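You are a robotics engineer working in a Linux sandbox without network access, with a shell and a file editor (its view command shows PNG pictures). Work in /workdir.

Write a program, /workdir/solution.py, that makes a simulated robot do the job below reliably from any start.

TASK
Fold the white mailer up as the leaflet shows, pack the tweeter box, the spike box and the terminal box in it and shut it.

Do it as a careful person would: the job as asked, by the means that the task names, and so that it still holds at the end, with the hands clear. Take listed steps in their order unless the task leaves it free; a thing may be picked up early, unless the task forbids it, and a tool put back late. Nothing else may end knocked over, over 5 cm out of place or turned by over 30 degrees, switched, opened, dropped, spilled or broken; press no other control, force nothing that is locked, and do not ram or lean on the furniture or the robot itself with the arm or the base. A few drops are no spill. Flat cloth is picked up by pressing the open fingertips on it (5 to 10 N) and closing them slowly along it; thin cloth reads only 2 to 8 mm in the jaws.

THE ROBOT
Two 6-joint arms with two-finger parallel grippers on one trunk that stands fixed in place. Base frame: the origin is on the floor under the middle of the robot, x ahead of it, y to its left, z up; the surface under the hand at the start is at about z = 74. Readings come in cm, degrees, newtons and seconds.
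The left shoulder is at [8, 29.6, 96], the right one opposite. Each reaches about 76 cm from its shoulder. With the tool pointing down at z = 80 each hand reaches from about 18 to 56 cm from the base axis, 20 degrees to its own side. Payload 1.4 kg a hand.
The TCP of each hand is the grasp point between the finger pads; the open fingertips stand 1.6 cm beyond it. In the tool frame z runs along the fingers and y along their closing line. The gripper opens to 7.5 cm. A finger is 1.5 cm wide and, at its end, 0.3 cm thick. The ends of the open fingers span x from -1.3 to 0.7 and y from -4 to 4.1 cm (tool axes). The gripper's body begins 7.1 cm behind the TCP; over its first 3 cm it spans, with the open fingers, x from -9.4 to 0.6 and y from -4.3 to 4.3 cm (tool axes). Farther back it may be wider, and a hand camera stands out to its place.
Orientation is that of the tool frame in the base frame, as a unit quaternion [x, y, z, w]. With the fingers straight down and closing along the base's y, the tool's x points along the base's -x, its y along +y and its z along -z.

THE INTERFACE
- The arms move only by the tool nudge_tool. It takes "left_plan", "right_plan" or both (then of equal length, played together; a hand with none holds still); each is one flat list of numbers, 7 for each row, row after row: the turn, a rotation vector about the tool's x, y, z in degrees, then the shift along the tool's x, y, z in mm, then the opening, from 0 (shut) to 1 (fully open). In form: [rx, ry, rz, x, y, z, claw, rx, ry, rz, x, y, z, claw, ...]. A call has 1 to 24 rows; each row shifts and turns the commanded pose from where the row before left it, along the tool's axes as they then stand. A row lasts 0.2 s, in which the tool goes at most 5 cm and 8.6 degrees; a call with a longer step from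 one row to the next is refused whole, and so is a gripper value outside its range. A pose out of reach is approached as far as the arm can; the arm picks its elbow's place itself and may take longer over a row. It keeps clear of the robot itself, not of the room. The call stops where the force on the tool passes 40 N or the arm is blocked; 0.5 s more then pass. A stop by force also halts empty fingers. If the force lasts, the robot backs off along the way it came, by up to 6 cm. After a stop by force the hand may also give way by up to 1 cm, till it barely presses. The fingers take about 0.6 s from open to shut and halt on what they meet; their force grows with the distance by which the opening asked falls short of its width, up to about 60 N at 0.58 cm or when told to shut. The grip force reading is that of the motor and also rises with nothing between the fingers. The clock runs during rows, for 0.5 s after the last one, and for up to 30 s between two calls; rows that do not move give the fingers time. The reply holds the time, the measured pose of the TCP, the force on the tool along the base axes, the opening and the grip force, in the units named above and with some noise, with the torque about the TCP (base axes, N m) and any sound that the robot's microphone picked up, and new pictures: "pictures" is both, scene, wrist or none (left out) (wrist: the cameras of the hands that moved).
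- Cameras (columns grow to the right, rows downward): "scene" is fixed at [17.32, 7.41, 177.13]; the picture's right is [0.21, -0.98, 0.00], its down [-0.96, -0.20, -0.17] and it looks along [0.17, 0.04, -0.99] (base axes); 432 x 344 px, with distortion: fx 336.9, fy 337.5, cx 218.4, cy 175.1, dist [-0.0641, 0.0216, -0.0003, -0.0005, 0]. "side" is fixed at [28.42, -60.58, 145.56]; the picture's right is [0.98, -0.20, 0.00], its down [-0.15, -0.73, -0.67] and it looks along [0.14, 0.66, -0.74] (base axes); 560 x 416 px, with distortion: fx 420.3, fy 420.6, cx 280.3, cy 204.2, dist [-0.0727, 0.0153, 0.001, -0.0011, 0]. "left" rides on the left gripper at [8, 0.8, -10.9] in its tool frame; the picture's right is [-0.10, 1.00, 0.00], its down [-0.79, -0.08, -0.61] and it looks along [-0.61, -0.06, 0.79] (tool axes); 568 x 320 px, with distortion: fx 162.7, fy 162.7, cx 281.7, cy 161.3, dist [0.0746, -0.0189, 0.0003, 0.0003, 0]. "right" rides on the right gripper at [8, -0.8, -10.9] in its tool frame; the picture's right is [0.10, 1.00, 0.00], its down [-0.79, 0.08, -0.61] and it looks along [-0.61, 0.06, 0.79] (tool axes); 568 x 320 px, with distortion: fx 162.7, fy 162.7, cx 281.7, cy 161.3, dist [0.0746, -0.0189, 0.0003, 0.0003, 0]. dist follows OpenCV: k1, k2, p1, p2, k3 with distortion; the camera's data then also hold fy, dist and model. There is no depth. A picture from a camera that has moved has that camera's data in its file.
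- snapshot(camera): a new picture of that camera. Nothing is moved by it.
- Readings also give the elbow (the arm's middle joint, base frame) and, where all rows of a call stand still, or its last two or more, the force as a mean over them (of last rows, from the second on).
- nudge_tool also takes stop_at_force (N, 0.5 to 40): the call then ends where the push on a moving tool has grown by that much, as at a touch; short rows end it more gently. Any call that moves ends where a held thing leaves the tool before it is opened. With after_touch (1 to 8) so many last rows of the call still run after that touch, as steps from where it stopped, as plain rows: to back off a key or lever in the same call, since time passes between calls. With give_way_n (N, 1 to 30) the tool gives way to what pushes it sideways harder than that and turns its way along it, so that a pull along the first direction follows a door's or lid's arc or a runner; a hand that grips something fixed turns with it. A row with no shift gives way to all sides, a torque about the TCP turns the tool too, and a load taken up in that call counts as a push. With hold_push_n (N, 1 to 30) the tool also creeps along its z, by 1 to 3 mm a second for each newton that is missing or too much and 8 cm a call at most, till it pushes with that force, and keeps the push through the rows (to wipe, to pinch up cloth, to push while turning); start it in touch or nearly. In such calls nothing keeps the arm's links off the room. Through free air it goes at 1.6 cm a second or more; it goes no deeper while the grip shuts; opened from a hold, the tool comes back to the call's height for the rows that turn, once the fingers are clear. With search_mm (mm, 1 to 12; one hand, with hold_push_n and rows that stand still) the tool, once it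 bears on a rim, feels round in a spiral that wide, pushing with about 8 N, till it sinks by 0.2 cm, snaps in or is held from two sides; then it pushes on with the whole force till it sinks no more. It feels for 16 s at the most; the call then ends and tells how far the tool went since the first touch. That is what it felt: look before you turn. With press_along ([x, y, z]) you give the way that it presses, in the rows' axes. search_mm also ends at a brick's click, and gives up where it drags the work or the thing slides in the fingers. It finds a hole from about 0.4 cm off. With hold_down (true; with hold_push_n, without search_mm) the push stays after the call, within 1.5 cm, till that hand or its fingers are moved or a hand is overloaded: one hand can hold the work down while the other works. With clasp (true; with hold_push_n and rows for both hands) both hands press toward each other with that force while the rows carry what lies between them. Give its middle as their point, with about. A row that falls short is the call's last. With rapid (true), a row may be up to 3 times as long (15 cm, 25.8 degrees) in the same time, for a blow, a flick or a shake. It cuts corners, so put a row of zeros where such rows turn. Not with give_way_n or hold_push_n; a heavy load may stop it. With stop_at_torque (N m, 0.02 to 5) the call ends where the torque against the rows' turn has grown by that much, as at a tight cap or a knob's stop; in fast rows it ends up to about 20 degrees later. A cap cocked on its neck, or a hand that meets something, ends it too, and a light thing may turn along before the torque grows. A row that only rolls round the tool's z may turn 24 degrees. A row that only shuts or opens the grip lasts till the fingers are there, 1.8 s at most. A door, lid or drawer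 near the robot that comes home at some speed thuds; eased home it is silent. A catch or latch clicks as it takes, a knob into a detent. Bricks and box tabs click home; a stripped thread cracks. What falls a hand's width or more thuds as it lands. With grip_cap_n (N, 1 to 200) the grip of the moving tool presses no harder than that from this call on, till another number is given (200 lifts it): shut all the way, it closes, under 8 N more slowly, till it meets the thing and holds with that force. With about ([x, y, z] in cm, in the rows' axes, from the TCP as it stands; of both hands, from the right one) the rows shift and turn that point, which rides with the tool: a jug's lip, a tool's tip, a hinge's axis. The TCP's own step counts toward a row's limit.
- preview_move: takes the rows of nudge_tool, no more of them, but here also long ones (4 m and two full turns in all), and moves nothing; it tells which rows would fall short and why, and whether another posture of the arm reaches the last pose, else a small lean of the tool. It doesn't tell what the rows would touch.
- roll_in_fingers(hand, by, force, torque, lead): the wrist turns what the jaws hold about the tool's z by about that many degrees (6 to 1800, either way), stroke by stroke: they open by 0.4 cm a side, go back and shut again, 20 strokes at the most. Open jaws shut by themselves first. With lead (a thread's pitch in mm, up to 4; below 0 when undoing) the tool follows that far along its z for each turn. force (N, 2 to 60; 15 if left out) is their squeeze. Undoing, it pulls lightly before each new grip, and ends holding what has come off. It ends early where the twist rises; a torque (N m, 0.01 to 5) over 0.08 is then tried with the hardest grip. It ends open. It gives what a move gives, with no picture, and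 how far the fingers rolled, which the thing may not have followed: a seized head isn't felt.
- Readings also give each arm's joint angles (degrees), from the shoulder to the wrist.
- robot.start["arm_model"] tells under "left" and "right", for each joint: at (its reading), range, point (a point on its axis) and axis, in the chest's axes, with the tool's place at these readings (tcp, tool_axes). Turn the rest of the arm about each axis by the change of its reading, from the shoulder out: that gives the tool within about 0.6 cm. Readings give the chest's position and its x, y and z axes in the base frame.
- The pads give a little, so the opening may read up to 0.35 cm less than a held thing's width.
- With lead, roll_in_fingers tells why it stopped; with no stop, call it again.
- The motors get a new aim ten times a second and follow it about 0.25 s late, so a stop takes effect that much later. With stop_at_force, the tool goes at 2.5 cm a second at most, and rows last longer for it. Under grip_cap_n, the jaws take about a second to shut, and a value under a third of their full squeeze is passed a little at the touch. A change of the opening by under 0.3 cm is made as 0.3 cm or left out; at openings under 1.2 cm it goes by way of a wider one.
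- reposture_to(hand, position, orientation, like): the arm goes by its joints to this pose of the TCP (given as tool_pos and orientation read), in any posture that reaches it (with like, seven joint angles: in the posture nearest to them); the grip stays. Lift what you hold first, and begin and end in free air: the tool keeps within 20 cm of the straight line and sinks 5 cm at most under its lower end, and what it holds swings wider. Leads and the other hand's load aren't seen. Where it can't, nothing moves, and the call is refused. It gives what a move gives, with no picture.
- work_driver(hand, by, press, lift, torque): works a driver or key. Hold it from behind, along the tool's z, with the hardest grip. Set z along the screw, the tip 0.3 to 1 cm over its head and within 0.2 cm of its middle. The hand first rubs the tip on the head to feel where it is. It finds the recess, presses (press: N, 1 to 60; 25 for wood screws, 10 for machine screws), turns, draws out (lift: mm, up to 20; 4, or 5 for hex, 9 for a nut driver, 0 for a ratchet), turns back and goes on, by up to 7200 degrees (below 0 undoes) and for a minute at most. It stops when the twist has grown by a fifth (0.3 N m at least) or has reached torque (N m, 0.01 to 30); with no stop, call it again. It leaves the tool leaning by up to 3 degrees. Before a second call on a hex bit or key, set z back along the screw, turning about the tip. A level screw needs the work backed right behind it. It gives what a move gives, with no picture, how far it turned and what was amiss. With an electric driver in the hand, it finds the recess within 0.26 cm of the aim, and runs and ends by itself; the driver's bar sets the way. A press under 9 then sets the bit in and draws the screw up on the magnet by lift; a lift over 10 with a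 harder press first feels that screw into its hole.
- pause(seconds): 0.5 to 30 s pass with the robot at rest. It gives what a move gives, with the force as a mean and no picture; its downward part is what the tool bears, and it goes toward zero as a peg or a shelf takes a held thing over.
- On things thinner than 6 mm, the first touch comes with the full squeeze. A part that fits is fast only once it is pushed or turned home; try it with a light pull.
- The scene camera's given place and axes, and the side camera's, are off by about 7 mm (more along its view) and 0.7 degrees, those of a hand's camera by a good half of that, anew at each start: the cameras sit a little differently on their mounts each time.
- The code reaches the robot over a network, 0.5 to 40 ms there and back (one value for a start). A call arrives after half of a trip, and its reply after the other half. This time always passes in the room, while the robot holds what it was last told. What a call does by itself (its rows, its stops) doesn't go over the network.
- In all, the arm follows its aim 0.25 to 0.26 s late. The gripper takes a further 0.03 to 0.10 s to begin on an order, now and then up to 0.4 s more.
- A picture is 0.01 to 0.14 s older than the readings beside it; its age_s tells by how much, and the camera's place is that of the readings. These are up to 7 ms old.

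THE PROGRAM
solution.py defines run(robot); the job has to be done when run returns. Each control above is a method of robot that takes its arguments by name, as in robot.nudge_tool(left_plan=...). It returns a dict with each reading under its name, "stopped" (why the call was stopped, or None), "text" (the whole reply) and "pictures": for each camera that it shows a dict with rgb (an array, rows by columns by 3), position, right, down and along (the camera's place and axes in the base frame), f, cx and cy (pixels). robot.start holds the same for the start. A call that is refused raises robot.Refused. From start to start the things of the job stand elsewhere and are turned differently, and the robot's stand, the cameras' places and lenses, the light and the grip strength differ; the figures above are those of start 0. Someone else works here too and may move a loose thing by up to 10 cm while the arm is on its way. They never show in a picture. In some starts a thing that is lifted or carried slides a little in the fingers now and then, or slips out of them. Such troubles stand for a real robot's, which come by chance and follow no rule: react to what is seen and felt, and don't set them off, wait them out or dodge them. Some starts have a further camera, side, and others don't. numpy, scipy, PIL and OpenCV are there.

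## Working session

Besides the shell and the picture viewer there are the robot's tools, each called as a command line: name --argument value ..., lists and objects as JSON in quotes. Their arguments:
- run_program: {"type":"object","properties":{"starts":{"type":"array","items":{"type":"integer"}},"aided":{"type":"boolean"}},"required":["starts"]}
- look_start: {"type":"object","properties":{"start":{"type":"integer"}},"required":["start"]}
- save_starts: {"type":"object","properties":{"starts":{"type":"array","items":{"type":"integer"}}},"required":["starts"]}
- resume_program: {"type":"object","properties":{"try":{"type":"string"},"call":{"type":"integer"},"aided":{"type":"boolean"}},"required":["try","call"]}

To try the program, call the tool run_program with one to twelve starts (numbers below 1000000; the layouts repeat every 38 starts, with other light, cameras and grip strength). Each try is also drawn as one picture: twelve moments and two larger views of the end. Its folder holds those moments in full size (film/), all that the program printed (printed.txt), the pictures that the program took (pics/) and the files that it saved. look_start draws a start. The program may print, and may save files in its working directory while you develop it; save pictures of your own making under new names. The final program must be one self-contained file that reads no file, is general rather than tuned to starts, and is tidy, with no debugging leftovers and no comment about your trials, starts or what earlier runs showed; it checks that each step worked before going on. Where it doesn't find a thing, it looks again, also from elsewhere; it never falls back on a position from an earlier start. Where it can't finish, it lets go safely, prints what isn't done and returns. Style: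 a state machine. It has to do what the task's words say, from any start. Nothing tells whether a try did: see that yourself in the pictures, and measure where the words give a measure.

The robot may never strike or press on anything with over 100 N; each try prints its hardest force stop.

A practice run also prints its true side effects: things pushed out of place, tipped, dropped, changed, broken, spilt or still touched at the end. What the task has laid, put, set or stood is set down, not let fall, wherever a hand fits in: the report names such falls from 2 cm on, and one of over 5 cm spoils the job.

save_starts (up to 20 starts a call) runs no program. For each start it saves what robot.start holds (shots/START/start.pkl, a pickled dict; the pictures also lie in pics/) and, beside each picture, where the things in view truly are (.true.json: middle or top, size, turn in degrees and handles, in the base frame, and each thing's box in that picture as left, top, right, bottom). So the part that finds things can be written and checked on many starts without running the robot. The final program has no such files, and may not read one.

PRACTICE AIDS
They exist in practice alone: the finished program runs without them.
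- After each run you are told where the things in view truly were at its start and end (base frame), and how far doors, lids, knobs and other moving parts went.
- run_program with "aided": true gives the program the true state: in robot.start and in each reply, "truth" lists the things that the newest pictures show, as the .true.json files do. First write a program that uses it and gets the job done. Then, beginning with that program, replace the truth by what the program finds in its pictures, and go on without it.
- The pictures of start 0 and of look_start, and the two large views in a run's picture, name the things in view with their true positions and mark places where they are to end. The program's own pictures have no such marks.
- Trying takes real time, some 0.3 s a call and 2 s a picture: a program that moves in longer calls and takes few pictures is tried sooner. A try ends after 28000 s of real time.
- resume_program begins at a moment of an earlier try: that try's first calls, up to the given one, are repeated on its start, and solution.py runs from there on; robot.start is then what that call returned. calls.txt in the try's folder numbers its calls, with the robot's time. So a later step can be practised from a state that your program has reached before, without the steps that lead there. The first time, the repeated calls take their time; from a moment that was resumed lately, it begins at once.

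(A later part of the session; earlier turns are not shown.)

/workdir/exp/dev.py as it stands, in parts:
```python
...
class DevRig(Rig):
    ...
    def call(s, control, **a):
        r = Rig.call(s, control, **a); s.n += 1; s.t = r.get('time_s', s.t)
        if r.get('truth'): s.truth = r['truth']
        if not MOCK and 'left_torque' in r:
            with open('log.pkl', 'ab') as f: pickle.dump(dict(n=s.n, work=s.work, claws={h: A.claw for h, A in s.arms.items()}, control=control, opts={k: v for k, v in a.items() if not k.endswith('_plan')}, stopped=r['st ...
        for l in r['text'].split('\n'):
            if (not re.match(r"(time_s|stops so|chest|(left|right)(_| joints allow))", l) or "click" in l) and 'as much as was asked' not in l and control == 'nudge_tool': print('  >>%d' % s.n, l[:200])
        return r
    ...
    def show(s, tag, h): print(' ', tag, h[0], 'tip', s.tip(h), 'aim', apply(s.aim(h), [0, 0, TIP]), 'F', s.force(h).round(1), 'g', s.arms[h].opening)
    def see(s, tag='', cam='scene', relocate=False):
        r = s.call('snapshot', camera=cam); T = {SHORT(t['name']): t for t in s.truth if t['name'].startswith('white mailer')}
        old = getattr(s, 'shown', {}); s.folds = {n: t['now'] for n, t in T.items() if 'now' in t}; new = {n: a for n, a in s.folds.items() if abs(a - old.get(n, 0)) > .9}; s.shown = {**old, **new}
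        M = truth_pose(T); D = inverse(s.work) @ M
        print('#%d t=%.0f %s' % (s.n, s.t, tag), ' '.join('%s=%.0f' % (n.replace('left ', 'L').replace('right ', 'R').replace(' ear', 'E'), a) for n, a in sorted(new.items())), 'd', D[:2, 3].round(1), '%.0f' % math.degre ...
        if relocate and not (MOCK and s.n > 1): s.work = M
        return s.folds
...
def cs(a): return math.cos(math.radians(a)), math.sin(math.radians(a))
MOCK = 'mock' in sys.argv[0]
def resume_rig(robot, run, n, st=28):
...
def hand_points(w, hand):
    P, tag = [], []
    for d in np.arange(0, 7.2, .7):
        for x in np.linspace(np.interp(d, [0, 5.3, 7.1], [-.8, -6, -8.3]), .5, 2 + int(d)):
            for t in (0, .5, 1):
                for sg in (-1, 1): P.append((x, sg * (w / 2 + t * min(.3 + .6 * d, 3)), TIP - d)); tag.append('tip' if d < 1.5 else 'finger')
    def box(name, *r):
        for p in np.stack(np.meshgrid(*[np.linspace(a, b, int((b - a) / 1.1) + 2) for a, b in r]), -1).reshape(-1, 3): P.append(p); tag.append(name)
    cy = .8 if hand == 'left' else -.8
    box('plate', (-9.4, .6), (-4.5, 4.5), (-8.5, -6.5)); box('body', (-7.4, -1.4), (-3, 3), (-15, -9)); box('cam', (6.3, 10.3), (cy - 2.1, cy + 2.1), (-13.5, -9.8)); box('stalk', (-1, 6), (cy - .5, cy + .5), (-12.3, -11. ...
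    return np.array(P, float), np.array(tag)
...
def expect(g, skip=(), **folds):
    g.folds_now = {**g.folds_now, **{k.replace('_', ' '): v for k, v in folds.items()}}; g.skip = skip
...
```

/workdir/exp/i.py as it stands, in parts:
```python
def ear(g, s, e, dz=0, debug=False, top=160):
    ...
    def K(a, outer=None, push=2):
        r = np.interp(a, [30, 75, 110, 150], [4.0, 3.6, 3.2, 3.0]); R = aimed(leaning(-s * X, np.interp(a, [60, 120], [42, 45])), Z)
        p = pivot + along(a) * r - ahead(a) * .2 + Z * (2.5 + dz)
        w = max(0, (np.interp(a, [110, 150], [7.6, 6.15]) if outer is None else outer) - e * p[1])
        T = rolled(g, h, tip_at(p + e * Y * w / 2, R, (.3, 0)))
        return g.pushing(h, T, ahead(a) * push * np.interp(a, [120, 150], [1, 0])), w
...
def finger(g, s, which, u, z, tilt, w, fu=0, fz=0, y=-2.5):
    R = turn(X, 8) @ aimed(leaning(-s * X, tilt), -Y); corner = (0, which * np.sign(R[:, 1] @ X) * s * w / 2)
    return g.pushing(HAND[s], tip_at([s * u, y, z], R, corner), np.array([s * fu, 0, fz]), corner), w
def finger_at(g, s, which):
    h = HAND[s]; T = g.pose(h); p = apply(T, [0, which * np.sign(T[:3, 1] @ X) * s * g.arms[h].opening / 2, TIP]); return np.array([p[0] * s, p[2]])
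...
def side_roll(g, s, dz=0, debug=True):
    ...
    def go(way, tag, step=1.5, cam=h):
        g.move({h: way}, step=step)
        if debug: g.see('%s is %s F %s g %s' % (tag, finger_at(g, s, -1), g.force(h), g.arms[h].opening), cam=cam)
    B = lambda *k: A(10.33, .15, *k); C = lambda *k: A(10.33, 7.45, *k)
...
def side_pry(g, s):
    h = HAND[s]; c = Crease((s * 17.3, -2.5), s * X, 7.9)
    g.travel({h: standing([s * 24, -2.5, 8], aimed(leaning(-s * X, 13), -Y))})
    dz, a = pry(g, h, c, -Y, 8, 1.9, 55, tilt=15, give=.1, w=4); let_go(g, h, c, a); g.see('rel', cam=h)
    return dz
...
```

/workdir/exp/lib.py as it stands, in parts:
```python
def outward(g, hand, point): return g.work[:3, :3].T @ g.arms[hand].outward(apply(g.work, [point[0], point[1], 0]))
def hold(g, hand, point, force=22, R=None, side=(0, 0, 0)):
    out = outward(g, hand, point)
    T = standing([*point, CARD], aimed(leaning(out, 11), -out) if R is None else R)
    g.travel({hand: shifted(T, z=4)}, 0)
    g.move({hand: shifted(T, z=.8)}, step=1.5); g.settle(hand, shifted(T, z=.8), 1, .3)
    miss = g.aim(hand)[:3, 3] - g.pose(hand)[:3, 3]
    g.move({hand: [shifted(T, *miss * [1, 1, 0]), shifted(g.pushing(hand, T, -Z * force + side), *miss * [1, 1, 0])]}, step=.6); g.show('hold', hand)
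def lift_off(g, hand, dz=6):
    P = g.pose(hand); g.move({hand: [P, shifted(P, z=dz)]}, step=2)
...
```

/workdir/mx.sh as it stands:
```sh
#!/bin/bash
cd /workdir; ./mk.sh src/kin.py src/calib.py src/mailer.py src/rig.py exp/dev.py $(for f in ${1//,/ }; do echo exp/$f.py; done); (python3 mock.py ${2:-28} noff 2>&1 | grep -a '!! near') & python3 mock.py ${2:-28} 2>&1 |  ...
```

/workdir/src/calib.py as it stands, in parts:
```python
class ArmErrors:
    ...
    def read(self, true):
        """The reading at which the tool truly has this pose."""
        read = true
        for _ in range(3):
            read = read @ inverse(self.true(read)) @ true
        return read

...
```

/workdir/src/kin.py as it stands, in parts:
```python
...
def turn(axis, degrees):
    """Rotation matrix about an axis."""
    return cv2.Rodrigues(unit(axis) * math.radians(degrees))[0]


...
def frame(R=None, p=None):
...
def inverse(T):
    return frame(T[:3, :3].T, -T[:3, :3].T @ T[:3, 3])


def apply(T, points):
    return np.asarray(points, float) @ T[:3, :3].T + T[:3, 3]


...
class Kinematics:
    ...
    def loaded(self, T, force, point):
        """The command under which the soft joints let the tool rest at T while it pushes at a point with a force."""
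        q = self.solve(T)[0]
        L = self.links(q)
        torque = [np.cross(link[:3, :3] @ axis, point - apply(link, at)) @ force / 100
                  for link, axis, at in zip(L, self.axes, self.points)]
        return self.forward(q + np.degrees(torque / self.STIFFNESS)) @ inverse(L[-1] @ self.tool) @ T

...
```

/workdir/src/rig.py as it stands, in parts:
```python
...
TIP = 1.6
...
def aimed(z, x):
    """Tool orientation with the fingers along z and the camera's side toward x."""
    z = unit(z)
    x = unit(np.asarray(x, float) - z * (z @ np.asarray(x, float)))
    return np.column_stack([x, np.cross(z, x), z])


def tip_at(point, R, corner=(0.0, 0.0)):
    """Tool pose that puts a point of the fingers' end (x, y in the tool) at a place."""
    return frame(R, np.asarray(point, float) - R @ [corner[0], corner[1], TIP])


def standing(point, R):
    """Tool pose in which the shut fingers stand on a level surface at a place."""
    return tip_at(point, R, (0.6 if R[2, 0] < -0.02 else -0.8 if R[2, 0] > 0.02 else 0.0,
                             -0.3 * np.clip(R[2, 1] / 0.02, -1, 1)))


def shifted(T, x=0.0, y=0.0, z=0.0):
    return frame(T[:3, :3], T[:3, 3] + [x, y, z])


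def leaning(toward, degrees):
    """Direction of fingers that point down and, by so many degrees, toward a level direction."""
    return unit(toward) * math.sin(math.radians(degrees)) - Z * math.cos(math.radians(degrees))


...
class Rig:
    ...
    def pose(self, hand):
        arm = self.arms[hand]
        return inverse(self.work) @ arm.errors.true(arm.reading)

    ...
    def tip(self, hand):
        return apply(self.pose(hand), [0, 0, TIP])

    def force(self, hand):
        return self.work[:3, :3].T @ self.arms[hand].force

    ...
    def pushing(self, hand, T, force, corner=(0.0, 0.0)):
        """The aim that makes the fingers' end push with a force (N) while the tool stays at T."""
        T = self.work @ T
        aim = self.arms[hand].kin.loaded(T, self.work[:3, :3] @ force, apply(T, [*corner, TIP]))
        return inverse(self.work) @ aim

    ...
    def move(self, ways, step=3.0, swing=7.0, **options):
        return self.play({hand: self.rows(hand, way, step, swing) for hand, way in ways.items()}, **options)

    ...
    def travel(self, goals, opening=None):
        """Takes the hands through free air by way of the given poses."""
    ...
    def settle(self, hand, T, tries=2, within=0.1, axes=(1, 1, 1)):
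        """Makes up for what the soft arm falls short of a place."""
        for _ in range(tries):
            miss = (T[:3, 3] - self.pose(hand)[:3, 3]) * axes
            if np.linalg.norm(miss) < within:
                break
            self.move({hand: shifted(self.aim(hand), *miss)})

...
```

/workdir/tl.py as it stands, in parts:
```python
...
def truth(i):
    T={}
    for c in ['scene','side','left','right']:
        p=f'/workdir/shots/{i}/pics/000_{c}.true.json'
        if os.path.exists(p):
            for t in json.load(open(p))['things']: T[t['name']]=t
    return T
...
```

resume_program --try "058_start28" --call 131 --aided true

```text
start 28: the program ran to its end; ended at 234 s after 28 calls; force stops 0; side effects: mailer is still touched; mailer left inner is still touched; picture: runs/062_start28/film.png
truly, at the start (base frame, cm): white mailer middle [35.5, 1.8, 74.1], turned -90.0 degrees; tweeter box middle [50.2, 34.7, 74.9], turned 11.0 degrees; white mailer inside top [35.9, 1.8, 74.3], turned -90.0 degrees; spike box middle [58.6, -23.6, 74.8], turned 80.0 degrees; terminal box middle [41.7, -29.9, 74.8], turned 43.0 degrees; white mailer left outer wall middle [35.4, 15.8, 74.1], turned to -0.0 degrees (shut 90.0, open 0.0); white mailer left front ear middle [26.0, 14.4, 74.1], turned to -0.0 degrees (shut 90.0, open 0.0); white mailer left wall top middle [35.4, 19.8, 74.1], turned to 0.0 degrees (shut 90.0, open 0.0); red lead middle [36.4, -63.0, 74.3]; white mailer front wall middle [25.9, 1.8, 74.1], turned to -0.0 degrees (shut 90.0, open 0.0); white mailer left back ear middle [44.8, 14.5, 74.1], turned to 0.0 degrees (shut 90.0, open 0.0); white mailer left inner wall middle [35.4, 23.7, 74.1], turned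 to 0.0 degrees (shut 90.0, open 0.0); white mailer back wall middle [45.0, 1.8, 74.1], turned to -0.0 degrees (shut 90.0, open 0.0); red plug middle [48.8, -60.6, 74.7], turned -90.0 degrees; red plug middle [48.8, -65.4, 74.7], turned -90.0 degrees; white mailer right front ear middle [26.1, -10.9, 74.1], turned to -0.0 degrees (shut 90.0, open 0.0)
truly, at the end (base frame, cm): white mailer middle [36.6, -0.7, 74.1], turned -90.0 degrees; tweeter box middle [50.2, 34.7, 74.9], turned 11.0 degrees; white mailer inside top [37.0, -0.7, 74.3], turned -90.0 degrees; spike box middle [58.6, -23.6, 74.8], turned 80.0 degrees; terminal box middle [39.1, -31.9, 74.8], turned 67.0 degrees; white mailer left front ear middle [32.9, 9.3, 77.9], turned to 89.5 degrees (shut 90.0, open 0.0); white mailer left outer wall middle [36.5, 9.6, 77.8], turned to 89.8 degrees (shut 90.0, open 0.0); white mailer left inner wall middle [36.5, 7.9, 78.7], turned to 128.2 degrees (shut 90.0, open 0.0); white mailer left wall top middle [36.5, 9.5, 81.8], turned to 28.8 degrees (shut 90.0, open 0.0); white mailer left back ear middle [40.0, 9.3, 77.8], turned to 89.5 degrees (shut 90.0, open 0.0); white mailer right outer wall middle [36.7, -14.7, 74.2], turned to 0.0 degrees (shut 90.0, open 0.0); white mailer front wall middle [30.4, -0.8, 77.8], turned to 84.8 degrees (shut 90.0, open 0.0); white mailer right front ear middle [30.2, -13.4, 77.6], turned to -7.1 degrees (shut 90.0, open 0.0); white mailer back wall middle [42.8, -0.7, 77.8], turned to 85.9 degrees (shut 90.0, open 0.0); white mailer right back ear middle [44.5, -12.7, 77.5], turned to -37.6 degrees (shut 90.0, open 0.0); white mailer right wall top middle [36.8, -18.7, 74.2], turned to 0.1 degrees (shut 90.0, open 0.0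)
truly, parts that move: white mailer left outer wall turns from 90 (shut) to 0 (open) degrees: -0 at the start, -0 to 90.4 on the way, 89.8 at the end; white mailer left front ear turns from 90 (shut) to 0 (open) degrees: -0 at the start, -0 to 90 on the way, 89.5 at the end; white mailer left wall top turns from 90 (shut) to 0 (open) degrees: 0 at the start, -0.7 to 38.5 on the way, 28.8 at the end; white mailer front wall turns from 90 (shut) to 0 (open) degrees: -0 at the start, -0 to 84.8 on the way, 84.8 at the end; white mailer left back ear turns from 90 (shut) to 0 (open) degrees: 0 at the start, 0 to 90 on the way, 89.5 at the end; white mailer left inner wall turns from 90 (shut) to 0 (open) degrees: 0 at the start, 0 to 138.5 on the way, 128.2 at the end; white mailer back wall turns from 90 (shut) to 0 (open) degrees: -0 at the start, -0 to 87.7 on the way, 85.9 at the end; white mailer right front ear turns from 90 (shut) to 0 (open) degrees: -0 at the start, -7.1 to -0 on the way, -7.1 at the end
#133 t=216 under is [24.58  1.32] F [ 0.6 -0.7  1.2] g 0.0 back=88 front=84 Linner=22 lid=-19 RbackE=-38 RfrontE=-7 d [-0.1 -0.1] 1 
#135 t=218 lift is [16.67 10.85] F [-2.2  0.4  0.1] g 0.0 LbackE=84 LfrontE=87 Linner=45 Louter=36 Ltop=10 d [-0.1 -0.1] 1 
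#137 t=220 free is [19.5   4.13] F [-0.2 -0.4  1.5] g 0.0 Linner=27 Louter=18 Ltop=2 d [-0.1 -0.1] 1 
#139 t=223 up is [8.74 9.93] F [-0.3 -0.9  0.7] g 4.46 back=86 LbackE=90 LfrontE=90 Linner=35 Louter=90 Ltop=6 d [-0.1 -0.1] 1 
#141 t=223 top is [8.42 9.68] F [-1.9 -0.1  1.8] g 4.46 Linner=39 Ltop=9 d [-0.1 -0.1] 1 
#143 t=224 top is [8.02 9.07] F [-1.6 -1.7  2.9] g 4.47 Linner=50 Ltop=13 d [-0.1 -0.1] 1 
#145 t=225 top is [7.78 8.26] F [-1.2 -1.9  3.6] g 4.46 Linner=68 Ltop=16 d [-0.1 -0.1] 1 
#147 t=226 top is [8.08 7.11] F [-0.6 -1.5  3. ] g 3.6 Linner=100 d [-0.1 -0.1] 1 
#149 t=228 top is [8.72 6.53] F [-1.  -0.9  4.4] g 2.81 LbackE=89 LfrontE=89 Linner=119 Louter=87 Ltop=15 d [-0.1 -0.1] 1 
#151 t=229 top is [8.72 6.2 ] F [ 0.1 -0.5  3.7] g 2.11 Linner=125 Louter=88 Ltop=14 d [-0.1 -0.1] 1 
#153 t=230 near is [9.07 6.12] F [ 0.4 -1.8  5.5] g 1.47 LbackE=90 LfrontE=90 Linner=138 Louter=90 Ltop=11 d [-0.1 -0.1] 1 
#155 t=231 deep is [9.   5.29] F [-2.2 -2.  18.3] g 1.53 Linner=135 Ltop=23 d [-0.1 -0.1] 1 
#157 t=233 squeeze is [9.27 5.13] F [-1.5 -1.7 16.8] g 1.12 Linner=130 Ltop=38 d [-0.1 -0.1] 1 
#159 t=234 open is [7.58 2.65] F [1.3 0.2 1. ] g 4.0 Linner=128 Ltop=29 d [-0.1 -0.1] 1
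```

```bash
cd /workdir; python3 - <<'E'
s=open('/workdir/src/rig.py').read()
s=s.replace('''        """The aim that makes the fingers' end push with a force (N) while the tool stays at T."""
        T = self.work @ T
        aim = self.arms[hand].kin.loaded(T, self.work[:3, :3] @ force, apply(T, [*corner, TIP]))''','''        """The aim that makes the fingers' end, or another point of the tool, push with a force (N) at T."""
        T = self.work @ T
        aim = self.arms[hand].kin.loaded(T, self.work[:3, :3] @ force, apply(T, [*corner, TIP][:3]))''')
open('/workdir/src/rig.py','w').write(s)
E
cat > exp/i1.py <<'E'
def run(robot):
    g = resume_rig(robot, '058', 146); h = 'left'; s = -1; PALM = (.3, 0, -7.1)
    expect(g, ('outer', 'top', 'inner', 'ear'), front=85, back=88, lid=-17, left_front_ear=88, left_back_ear=88)
    def go(y, z, lean, w, f=0):
        R = turn(X, lean) @ aimed(-Z, -Y); T = frame(R, [s * 10, y, z] - R @ PALM)
        r = g.move({h: (g.pushing(h, T, -Z * f, PALM), w)}, step=.8); g.see('%s %s F %s g %s' % (g.tip(h), apply(g.pose(h), PALM), g.force(h), g.arms[h].opening), cam=h); return r
    g.move({h: [1.5] * 2})
    go(-2.6, 9.5, 40, 1.5); go(-2.6, 7.7, 40, 1.5, 10); go(-2.6, 7.6, 40, 1.5, 20); go(-2.6, 7.6, 40, 1.5, 28)
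    g.move({h: [0] * 3}); g.see('squeeze %s' % g.arms[h].opening); g.move({h: [1.6] * 3}); g.see()
    go(-2.6, 9.5, 40, 1.6); g.move({h: [4] * 3}); g.see('open', cam=h); lift_off(g, h, 8); g.see('up', cam=h)
E
./mx.sh lib,h,i,i1
```

```text
  !! body -0.3 left call 154
  !! body -0.3 left call 156
  !! body -0.3 left call 158
  !! body 0.1 left call 160
mock done 10 calls 17.0
```

resume_program --try "058_start28" --call 146 --aided true

```text
start 28: the program ran to its end; ended at 248 s after 19 calls; force stops 1, the hardest at 40 N; side effects: mailer is still touched; mailer left roll is still touched; mailer does not stay where it was left; picture: runs/063_start28/film.png
truly, at the start (base frame, cm): white mailer middle [35.5, 1.8, 74.1], turned -90.0 degrees; tweeter box middle [50.2, 34.7, 74.9], turned 11.0 degrees; white mailer inside top [35.9, 1.8, 74.3], turned -90.0 degrees; spike box middle [58.6, -23.6, 74.8], turned 80.0 degrees; terminal box middle [41.7, -29.9, 74.8], turned 43.0 degrees; white mailer left outer wall middle [35.4, 15.8, 74.1], turned to -0.0 degrees (shut 90.0, open 0.0); white mailer left front ear middle [26.0, 14.4, 74.1], turned to -0.0 degrees (shut 90.0, open 0.0); white mailer left wall top middle [35.4, 19.8, 74.1], turned to 0.0 degrees (shut 90.0, open 0.0); red lead middle [36.4, -63.0, 74.3]; white mailer front wall middle [25.9, 1.8, 74.1], turned to -0.0 degrees (shut 90.0, open 0.0); white mailer left back ear middle [44.8, 14.5, 74.1], turned to 0.0 degrees (shut 90.0, open 0.0); white mailer left inner wall middle [35.4, 23.7, 74.1], turned to 0.0 degrees (shut 90.0, open 0.0); white mailer back wall middle [45.0, 1.8, 74.1], turned to -0.0 degrees (shut 90.0, open 0.0); red plug middle [48.8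, -60.6, 74.7], turned -90.0 degrees; red plug middle [48.8, -65.4, 74.7], turned -90.0 degrees; white mailer right front ear middle [26.1, -10.9, 74.1], turned to -0.0 degrees (shut 90.0, open 0.0)
truly, at the end (base frame, cm): white mailer middle [37.1, 0.9, 74.4], turned -92.0 degrees; tweeter box middle [50.2, 34.7, 74.9], turned 11.0 degrees; spike box middle [58.6, -23.6, 74.8], turned 80.0 degrees; terminal box middle [39.1, -31.9, 74.8], turned 67.0 degrees; white mailer left wall top middle [37.6, 12.0, 82.1], turned to 38.6 degrees (shut 90.0, open 0.0); white mailer left inner wall middle [37.4, 8.3, 81.3], turned to 75.2 degrees (shut 90.0, open 0.0); white mailer left outer wall middle [37.6, 11.7, 78.2], turned to 81.9 degrees (shut 90.0, open 0.0); white mailer left front ear middle [34.0, 11.1, 78.3], turned to 88.3 degrees (shut 90.0, open 0.0); white mailer right outer wall middle [36.5, -13.0, 74.1], turned to 1.2 degrees (shut 90.0, open 0.0); white mailer left back ear middle [41.1, 10.8, 78.3], turned to 88.3 degrees (shut 90.0, open 0.0); white mailer right front ear middle [30.0, -11.5, 77.6], turned to -7.0 degrees (shut 90.0, open 0.0); white mailer right back ear middle [44.4, -11.5, 77.5], turned to -37.6 degrees (shut 90.0, open 0.0); white mailer front wall middle [30.9, 1.1, 78.0], turned to 85.2 degrees (shut 90.0, open 0.0); white mailer left lid wing middle [46.4, 12.2, 87.1], turned to 0.1 degrees (shut 90.0, open 0.0); white mailer right wall top middle [36.3, -17.0, 74.2], turned to 0.1 degrees (shut 90.0, open 0.0); white mailer back wall middle [43.3, 0.6, 78.0], turned to 85.2 degrees (shut 90.0, open 0.0)
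truly, parts that move: white mailer left outer wall turns from 90 (shut) to 0 (open) degrees: -0 at the start, -0 to 90.5 on the way, 81.9 at the end; white mailer left front ear turns from 90 (shut) to 0 (open) degrees: -0 at the start, -0 to 90 on the way, 88.3 at the end; white mailer left wall top turns from 90 (shut) to 0 (open) degrees: 0 at the start, 0 to 70.5 on the way, 38.6 at the end; white mailer front wall turns from 90 (shut) to 0 (open) degrees: -0 at the start, -0 to 85.5 on the way, 85.2 at the end; white mailer left back ear turns from 90 (shut) to 0 (open) degrees: 0 at the start, 0 to 90 on the way, 88.3 at the end; white mailer left inner wall turns from 90 (shut) to 0 (open) degrees: 0 at the start, 0 to 124.8 on the way, 75.2 at the end; white mailer back wall turns from 90 (shut) to 0 (open) degrees: -0 at the start, -0 to 85.8 on the way, 85.2 at the end; white mailer right front ear turns from 90 (shut) to 0 (open) degrees: -0 at the start, -7.1 to -0 on the way, -7 at the end
#149 t=231 [-10.01   1.23   2.19] [-10.09  -4.09   9.07] F [ 0.8 -2.   0.2] g 1.51 back=86 front=86 LbackE=90 LfrontE=90 Linner=124 Louter=90 Ltop=49 RbackE=-38 RfrontE=-7 d [-0.2  0.3] -2 
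#151 t=233 [-10.09   1.6    1.51] [-10.08  -3.97   8.2 ] F [-0.6 -7.9 22.3] g 1.46 Linner=105 Ltop=70 d [-0.2  0.3] -2 
#153 t=235 [-10.2    1.36   0.99] [-10.15  -4.15   7.73] F [-0.8 -8.6 34.2] g 1.47  d [-0.2  0.3] -2 
  >>154 stopped in row 5 (left hand): the force on the tool passed its limit at 40 N (the readings are from after the stop); the commanded pose is now the measured one
#155 t=237 [-9.82  1.86  1.88] [-9.87 -3.85  8.45] F [-0.2 -1.8  6.7] g 1.47 Linner=111 Ltop=64 d [-0.   0.5] -2 
#157 t=243 squeeze 0.88 Linner=115 Ltop=65 d [0.2 0.5] -3 
#159 t=244  Linner=111 Ltop=64 d [0.1 0.5] -3 
#161 t=245 [-10.28   2.29   2.  ] [-10.23  -3.29   8.68] F [ 0.6 -1.5  0.9] g 1.59 Linner=112 Ltop=62 d [-0.5  0.7] -3 
#163 t=247 open Linner=107 Louter=89 Ltop=53 d [-0.8  0.7] -4 
#165 t=248 up LbackE=88 LfrontE=88 Linner=75 Louter=82 Ltop=39 Router=1 d [-1.7  0.4] -2 tilt 1
```

```bash
cd /workdir; cat > exp/i1.py <<'E'
def run(robot):
    g = resume_rig(robot, '063', 148); h = 'left'; s = -1; PALM = (.3, 0, -7.1)
    expect(g, ('outer', 'top', 'inner', 'ear'), front=85, back=88, lid=-17, left_front_ear=88, left_back_ear=88)
    def go(y, z, lean, w, f=0):
        R = turn(X, lean) @ aimed(-Z, -Y); T = frame(R, [s * 10, y, z] - R @ PALM)
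        r = g.move({h: (g.pushing(h, T, -Z * f, PALM), w)}, step=.8); g.see('%s %s F %s g %s' % (g.tip(h), apply(g.pose(h), PALM), g.force(h), g.arms[h].opening), cam=h); return r
    go(-2.6, 8.2, 40, 1.5, 5)
    r = g.move({h: [0] * 5}, grip_cap_n=5); g.see('squeeze %s %s' % (g.arms[h].opening, r.get('left_grasp_force')))
    go(-2.6, 8.0, 40, 0, 10); go(-2.6, 7.8, 40, 0, 16); g.call('pause', seconds=2); g.see()
    g.move({h: [1.6] * 3}, grip_cap_n=200); g.see()
    go(-2.6, 9.5, 40, 1.6); g.move({h: [4] * 3}); g.see('open', cam=h); lift_off(g, h, 8); g.see('up', cam=h)
E
./mx.sh lib,h,i,i1
```

```text
mock done 8 calls 12.0
```

resume_program --try "063_start28" --call 148 --aided true

```text
start 28: the program ran to its end; ended at 247 s after 18 calls; force stops 0; side effects: mailer is still touched; picture: runs/064_start28/film.png
truly, at the start (base frame, cm): white mailer middle [35.5, 1.8, 74.1], turned -90.0 degrees; tweeter box middle [50.2, 34.7, 74.9], turned 11.0 degrees; white mailer inside top [35.9, 1.8, 74.3], turned -90.0 degrees; spike box middle [58.6, -23.6, 74.8], turned 80.0 degrees; terminal box middle [41.7, -29.9, 74.8], turned 43.0 degrees; white mailer left outer wall middle [35.4, 15.8, 74.1], turned to -0.0 degrees (shut 90.0, open 0.0); white mailer left front ear middle [26.0, 14.4, 74.1], turned to -0.0 degrees (shut 90.0, open 0.0); white mailer left wall top middle [35.4, 19.8, 74.1], turned to 0.0 degrees (shut 90.0, open 0.0); red lead middle [36.4, -63.0, 74.3]; white mailer front wall middle [25.9, 1.8, 74.1], turned to -0.0 degrees (shut 90.0, open 0.0); white mailer left back ear middle [44.8, 14.5, 74.1], turned to 0.0 degrees (shut 90.0, open 0.0); white mailer left inner wall middle [35.4, 23.7, 74.1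], turned to 0.0 degrees (shut 90.0, open 0.0); white mailer back wall middle [45.0, 1.8, 74.1], turned to -0.0 degrees (shut 90.0, open 0.0); red plug middle [48.8, -60.6, 74.7], turned -90.0 degrees; red plug middle [48.8, -65.4, 74.7], turned -90.0 degrees; white mailer right front ear middle [26.1, -10.9, 74.1], turned to -0.0 degrees (shut 90.0, open 0.0)
truly, at the end (base frame, cm): white mailer middle [37.1, -0.6, 74.1], turned -92.0 degrees; tweeter box middle [50.2, 34.7, 74.9], turned 11.0 degrees; white mailer inside top [37.5, -0.6, 74.3], turned -92.0 degrees; spike box middle [58.6, -23.6, 74.8], turned 80.0 degrees; terminal box middle [39.1, -31.9, 74.8], turned 67.0 degrees; white mailer left wall top middle [37.4, 9.4, 81.5], turned to 90.3 degrees (shut 90.0, open 0.0); white mailer left outer wall middle [37.4, 9.7, 77.8], turned to 89.6 degrees (shut 90.0, open 0.0); white mailer left inner wall middle [37.4, 9.0, 77.9], turned to 89.1 degrees (shut 90.0, open 0.0); white mailer left lid wing middle [45.8, 11.0, 86.8], turned to 0.1 degrees (shut 90.0, open 0.0); white mailer right outer wall middle [36.6, -14.6, 74.1], turned to 0.0 degrees (shut 90.0, open 0.0); white mailer left back ear middle [40.8, 9.3, 77.8], turned to 89.5 degrees (shut 90.0, open 0.0); white mailer front wall middle [31.0, -0.4, 77.8], turned to 87.8 degrees (shut 90.0, open 0.0); white mailer right front ear middle [30.3, -13.0, 77.6], turned to -7.0 degrees (shut 90.0, open 0.0); white mailer left front ear middle [34.0, 9.5, 77.8], turned to 89.5 degrees (shut 90.0, open 0.0); white mailer back wall middle [43.1, -0.8, 77.8], turned to 87.8 degrees (shut 90.0, open 0.0); white mailer right back ear middle [44.3, -13.0, 77.6], turned to -37.6 degrees (shut 90.0, open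 0.0)
truly, parts that move: white mailer left outer wall turns from 90 (shut) to 0 (open) degrees: -0 at the start, -0 to 90.5 on the way, 89.6 at the end; white mailer left front ear turns from 90 (shut) to 0 (open) degrees: -0 at the start, -0 to 90 on the way, 89.5 at the end; white mailer left wall top turns from 90 (shut) to 0 (open) degrees: 0 at the start, 0 to 91.6 on the way, 90.3 at the end; white mailer front wall turns from 90 (shut) to 0 (open) degrees: -0 at the start, -0 to 87.8 on the way, 87.8 at the end; white mailer left back ear turns from 90 (shut) to 0 (open) degrees: 0 at the start, 0 to 90 on the way, 89.5 at the end; white mailer left inner wall turns from 90 (shut) to 0 (open) degrees: 0 at the start, 0 to 124.8 on the way, 89.1 at the end; white mailer back wall turns from 90 (shut) to 0 (open) degrees: -0 at the start, -0 to 87.8 on the way, 87.8 at the end; white mailer right front ear turns from 90 (shut) to 0 (open) degrees: -0 at the start, -7.1 to -0 on the way, -7 at the end
#150 t=233 [-10.04   1.6    1.7 ] [-10.12  -3.89   8.46] F [-1.4 -6.9 14.3] g 1.47 back=86 front=86 LbackE=90 LfrontE=90 Linner=121 Louter=90 Ltop=53 RbackE=-38 RfrontE=-7 d [-0.2  0.3] -2 
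#152 t=235 squeeze 0.93 4.1 Linner=118 Ltop=62 d [-0.2  0.3] -2 
#154 t=236 [-10.29   1.6    1.53] [-10.26  -3.9    8.28] F [-0.8 -8.5 20.7] g 0.93 Linner=114 Ltop=66 d [-0.2  0.3] -2 
  >>155 heard: click, click
#156 t=237 [-10.32   1.58   1.3 ] [-10.24  -3.95   8.02] F [-1.8 -8.6 26.9] g 0.96 Linner=100 Ltop=80 d [-0.2  0.3] -2 
#158 t=240  back=88 front=88 Linner=99 Ltop=82 d [-0.2  0.4] -2 
#160 t=241  Linner=89 Ltop=92 d [-0.2  0.4] -2 
#162 t=244 [-10.25   2.69   2.55] [-10.18  -3.05   9.1 ] F [ 1.   0.6 -0.3] g 1.55 Ltop=90 d [-0.2  0.4] -2 
#164 t=245 open  d [-0.2  0.4] -2 
#166 t=247 up  d [-0.2  0.4] -2
```

```bash
cd /workdir; sed -i 's/t \* min(.3 + .6 \* d, 3))/t * min(.3 + .6 * d, 2.6))/' exp/dev.py; python3 - <<'E'
import tl
T=tl.truth(28)
for k,v in T.items():
    if 'goal' in k or 'box' in k or 'inside' in k: print(k,v)
E
cat > exp/j.py <<'E'
PALM = (.3, 0, -7.1)
def side_roll(g, s, dz=0, debug=True):
    h = HAND[s]; K = lambda u, z, *k: finger(g, s, -1, u, z + dz, *k)
    def A(cu, cz, a, r, t, w, f): return K(cu + r * cs(a)[0], cz + r * cs(a)[1], t, w, -f * cs(a)[1], f * cs(a)[0])
    def go(way, tag, step=1.5, cam=h):
        g.move({h: way}, step=step)
        if debug: g.see('%s is %s F %s g %s' % (tag, finger_at(g, s, -1), g.force(h), g.arms[h].opening), cam=cam)
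    B = lambda *k: A(10.33, .15, *k); C = lambda *k: A(10.1, 7.9, *k)
    D = lambda a, r, f: A(9.8, 7.8, a, r, 0, min(7.5, np.interp(a, [180, 215], [12, 10.4]) - 9.8 - r * cs(a)[0]), f)
    go([K(27.5, 4, 45, 0), K(27.3, 1.5, 55, 0), K(24.3, 1.5, 55, 0)], 'under', 1.5)
    go([B(20, 13.3, 56, 0, .5), B(45, 12.6, 60, 0, 1), B(65, 12.2, 55, 2, 1), B(80, 12, 48, 5, 1), B(92, 11.8, 42, 7.5, 1.5), C(115, 3.8, 34, 7.5, 2), C(140, 3.8, 24, 7.5, 2), C(160, 3.8, 14, 7.5, 2)], 'up')
    go([C(180, 3.8, 6, 7.5, 2), D(200, 3.8, 2), D(218, 3.9, 2), D(232, 4.3, 2), D(240, 5, 1)], 'down', .8)
    g.move({h: [0] * 4}, grip_cap_n=200); g.see('squeeze %s' % g.arms[h].opening, cam=h)
def side_press(g, s, dz=0):
    h = HAND[s]; u = s * g.tip(h)[0] if not MOCK else 10
    def P(z, f=0):
        R = turn(X, 38) @ aimed(-Z, -Y); return g.pushing(h, frame(R, [s * u, -2.6, z + dz] - R @ PALM), -Z * f, PALM)
    g.move({h: [1.6] * 2 + [P(9.3), P(8.2, 3)]}, step=1.2); g.see('on %s F %s' % (apply(g.pose(h), PALM), g.force(h)), cam=h)
    g.move({h: [0] * 4}, grip_cap_n=5)
    for f in range(8, 36, 5):
        r = g.move({h: P(8.0, f)}, step=.8); g.see('%s %s F %s g %s' % (f, apply(g.pose(h), PALM), g.force(h), g.arms[h].opening), cam=h)
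        if 'click' in r['text'] or g.force(h)[2] > 31 or (MOCK and f > 20): break
    g.move({h: [1.6] * 3}, grip_cap_n=200); g.see('loose', cam=h)
    g.move({h: [P(9.5), 4.5, shifted(P(9.5), z=7.5)]}, step=2); g.see('side', cam=h)
def grasp_pose(g, h, p, yaw, lean=20):
    along = turn(Z, yaw) @ X; out = outward(g, h, p); along = along * np.sign(along @ out)
    return tip_at(p, aimed(leaning(along, lean), -along))
def pick(g, h, name):
    t = [t for t in g.truth if t['name'] == name][0]; c = apply(inverse(g.work), t['centre']); yaw = t['yaw'] - math.degrees(math.atan2(g.work[1, 0], g.work[0, 0])) + (90 if t['size'][0] < t['size'][1] else 0)
    G = grasp_pose(g, h, [c[0], c[1], .6], yaw)
    g.travel({h: [shifted(G, z=12), shifted(G, z=4)]}, 7.5); g.move({h: shifted(G, z=.6)}, step=1.2); g.settle(h, G, 2, .15)
    g.move({h: [0] * 2}, grip_cap_n=25); g.show('picked', h); z = g.tip(h)[2]
    g.move({h: shifted(g.aim(h), z=4)}, step=1.5); return z
def put(g, h, G, w):
    g.move({h: shifted(G, z=.8)}, step=1.5); g.settle(h, shifted(G, z=.15), 2, .15); g.move({h: [w] * 2}, grip_cap_n=200); g.show('put', h)
def hold_base(g, s, force=22, come=True):
    k = HAND[-s]; R = aimed(leaning(s * X, 15), -s * X)
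    if come: g.travel({k: [standing([-s * 12, -3, 16], aimed(leaning(s * X, 10), -s * X - Y)), standing([-s * 4.5, 0, 11], R)]}, 0)
    hold(g, k, (-s * 4.5, -.5), force, R, side=s * X * 3)
E
cat > exp/j1.py <<'E'
def run(robot):
    g = resume_rig(robot, '064', 166); h = 'right'
    expect(g, ('base',), front=88, back=88, lid=-19, left_front_ear=90, left_back_ear=90, left_outer=90, left_top=90, left_inner=90, right_back_ear=-38, right_front_ear=-7)
    lift_off(g, h, 11); g.see('start', relocate=True)
    g.travel({h: standing([22, -3, 14], aimed(-Z, -Y))}); g.see(cam=h)
    z = pick(g, h, 'terminal box'); G = grasp_pose(g, h, apply(inverse(g.work), [48, -42, 74 + z]), 90)
    g.travel({h: shifted(G, z=4)}); put(g, h, G, 7); lift_off(g, h, 8)
    hold_base(g, 1)
    expect(g, ('base', 'right front ear')); ear(g, 1, -1); expect(g, ('base', 'right back ear'), right_front_ear=88); ear(g, 1, 1)
    expect(g, ('base', 'right outer', 'right top', 'right inner'), right_back_ear=88)
    dz = side_pry(g, 1); side_roll(g, 1, dz); side_press(g, 1, dz)
E
./mx.sh lib,h,i,j,j1
```

```text
tweeter box {'name': 'tweeter box', 'centre': [50.2, 34.7, 74.9], 'size': [5.6, 5.6, 1.8], 'yaw': 11.0, 'tilt': 0, 'foot_top_z': [74.0, 75.8], 'box': [588, 189, 597, 204]}
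white mailer inside {'name': 'white mailer inside', 'top': [35.9, 1.8, 74.3], 'size': [16.2, 9.1], 'yaw': -90.0}
spike box {'name': 'spike box', 'centre': [58.6, -23.6, 74.8], 'size': [7.5, 4.0, 1.6], 'yaw': 80.0, 'tilt': 0, 'foot_top_z': [74.0, 75.6], 'box': [368, 189, 399, 207]}
terminal box {'name': 'terminal box', 'centre': [41.7, -29.9, 74.8], 'size': [7.0, 4.5, 1.6], 'yaw': 43.0, 'tilt': 0, 'foot_top_z': [74.0, 75.6], 'box': [369, 128, 406, 163]}
mock done 44 calls 84.79999999999998
  !! near call 167 r finger-front -0.1 row 0; r finger-right front ear 0.0 row 0; r finger-table -1.1 row 0
  !! near call 187 r finger-front -0.1 row 17
  !! near call 189 r finger-front -0.1 row 0
  !! near call 193 r cam-right wing 0.2 row 2
  !! near call 194 r cam-right wing -0.1 row 2; r finger-back -0.1 row 17
  !! near call 196 r finger-back -0.1 row 0
  !! near call 210 r finger-right front ear 0.1 row 10; r finger-right back ear 0.6 row 10
  !! near call 212 r finger-right front ear -0.1 row 0; r finger-right back ear 0.6 row 0
  !! near call 214 r finger-right front ear -0.1 row 3; r finger-right back ear -0.1 row 3
  !! near call 216 r finger-right front ear 0.0 row 0; r finger-right back ear -0.1 row 0
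  !! near call 217 r finger-right front ear 0.0 row 0; r finger-right back ear -0.1 row 0
  !! near call 219 r finger-right front ear 0.0 row 0; r finger-right back ear -0.1 row 0
  !! near call 221 r finger-right front ear 0.0 row 0; r finger-right back ear -0.1 row 0
  !! near call 223 r finger-right front ear 0.0 row 0; r finger-right back ear -0.1 row 0
  !! near call 225 r finger-right front ear 0.5 row 0; r finger-right back ear 0.5 row 0
  !! near call 227 r finger-right back ear 0.5 row 0
```

```bash
cd /workdir; ls; ls runs | tail -5; wc -l src/*.py exp/*.py; cat mx.sh
```

```text
__pycache__
exp
mk.sh
mock.py
mont.py
mx.sh
pics
pr.sh
runs
shots
solution.py
src
start0
tl.py
tmp
060_start28
061_start28
062_start28
063_start28
064_start28
   70 src/calib.py
  153 src/kin.py
   60 src/mailer.py
  200 src/rig.py
   57 exp/base.py
   68 exp/base2.py
  122 exp/dev.py
   33 exp/drag.py
   25 exp/e1.py
   13 exp/e10.py
   12 exp/e2.py
   18 exp/e3.py
   21 exp/e4.py
   16 exp/e5.py
   19 exp/e6.py
   21 exp/e7.py
   29 exp/e8.py
   11 exp/e9.py
    6 exp/f1.py
   18 exp/f2.py
   25 exp/f3.py
   21 exp/f4.py
   13 exp/f5.py
   23 exp/f6.py
   21 exp/f7.py
    8 exp/f8.py
   18 exp/f9.py
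   20 exp/g1.py
   19 exp/g2.py
   43 exp/g3.py
   30 exp/g4.py
   24 exp/g5.py
   30 exp/g6.py
   28 exp/g7.py
   16 exp/g8.py
   73 exp/h.py
    7 exp/h1.py
   93 exp/i.py
   11 exp/i1.py
   39 exp/j.py
   11 exp/j1.py
    9 exp/k1.py
   39 exp/lib.py
   36 exp/p1.py
 1629 total
#!/bin/bash
cd /workdir; ./mk.sh src/kin.py src/calib.py src/mailer.py src/rig.py exp/dev.py $(for f in ${1//,/ }; do echo exp/$f.py; done); (python3 mock.py ${2:-28} noff 2>&1 | grep -a '!! near') & python3 mock.py ${2:-28} 2>&1 | grep -a '!!\|Error\|line \|mock done\|spots'; wait
```

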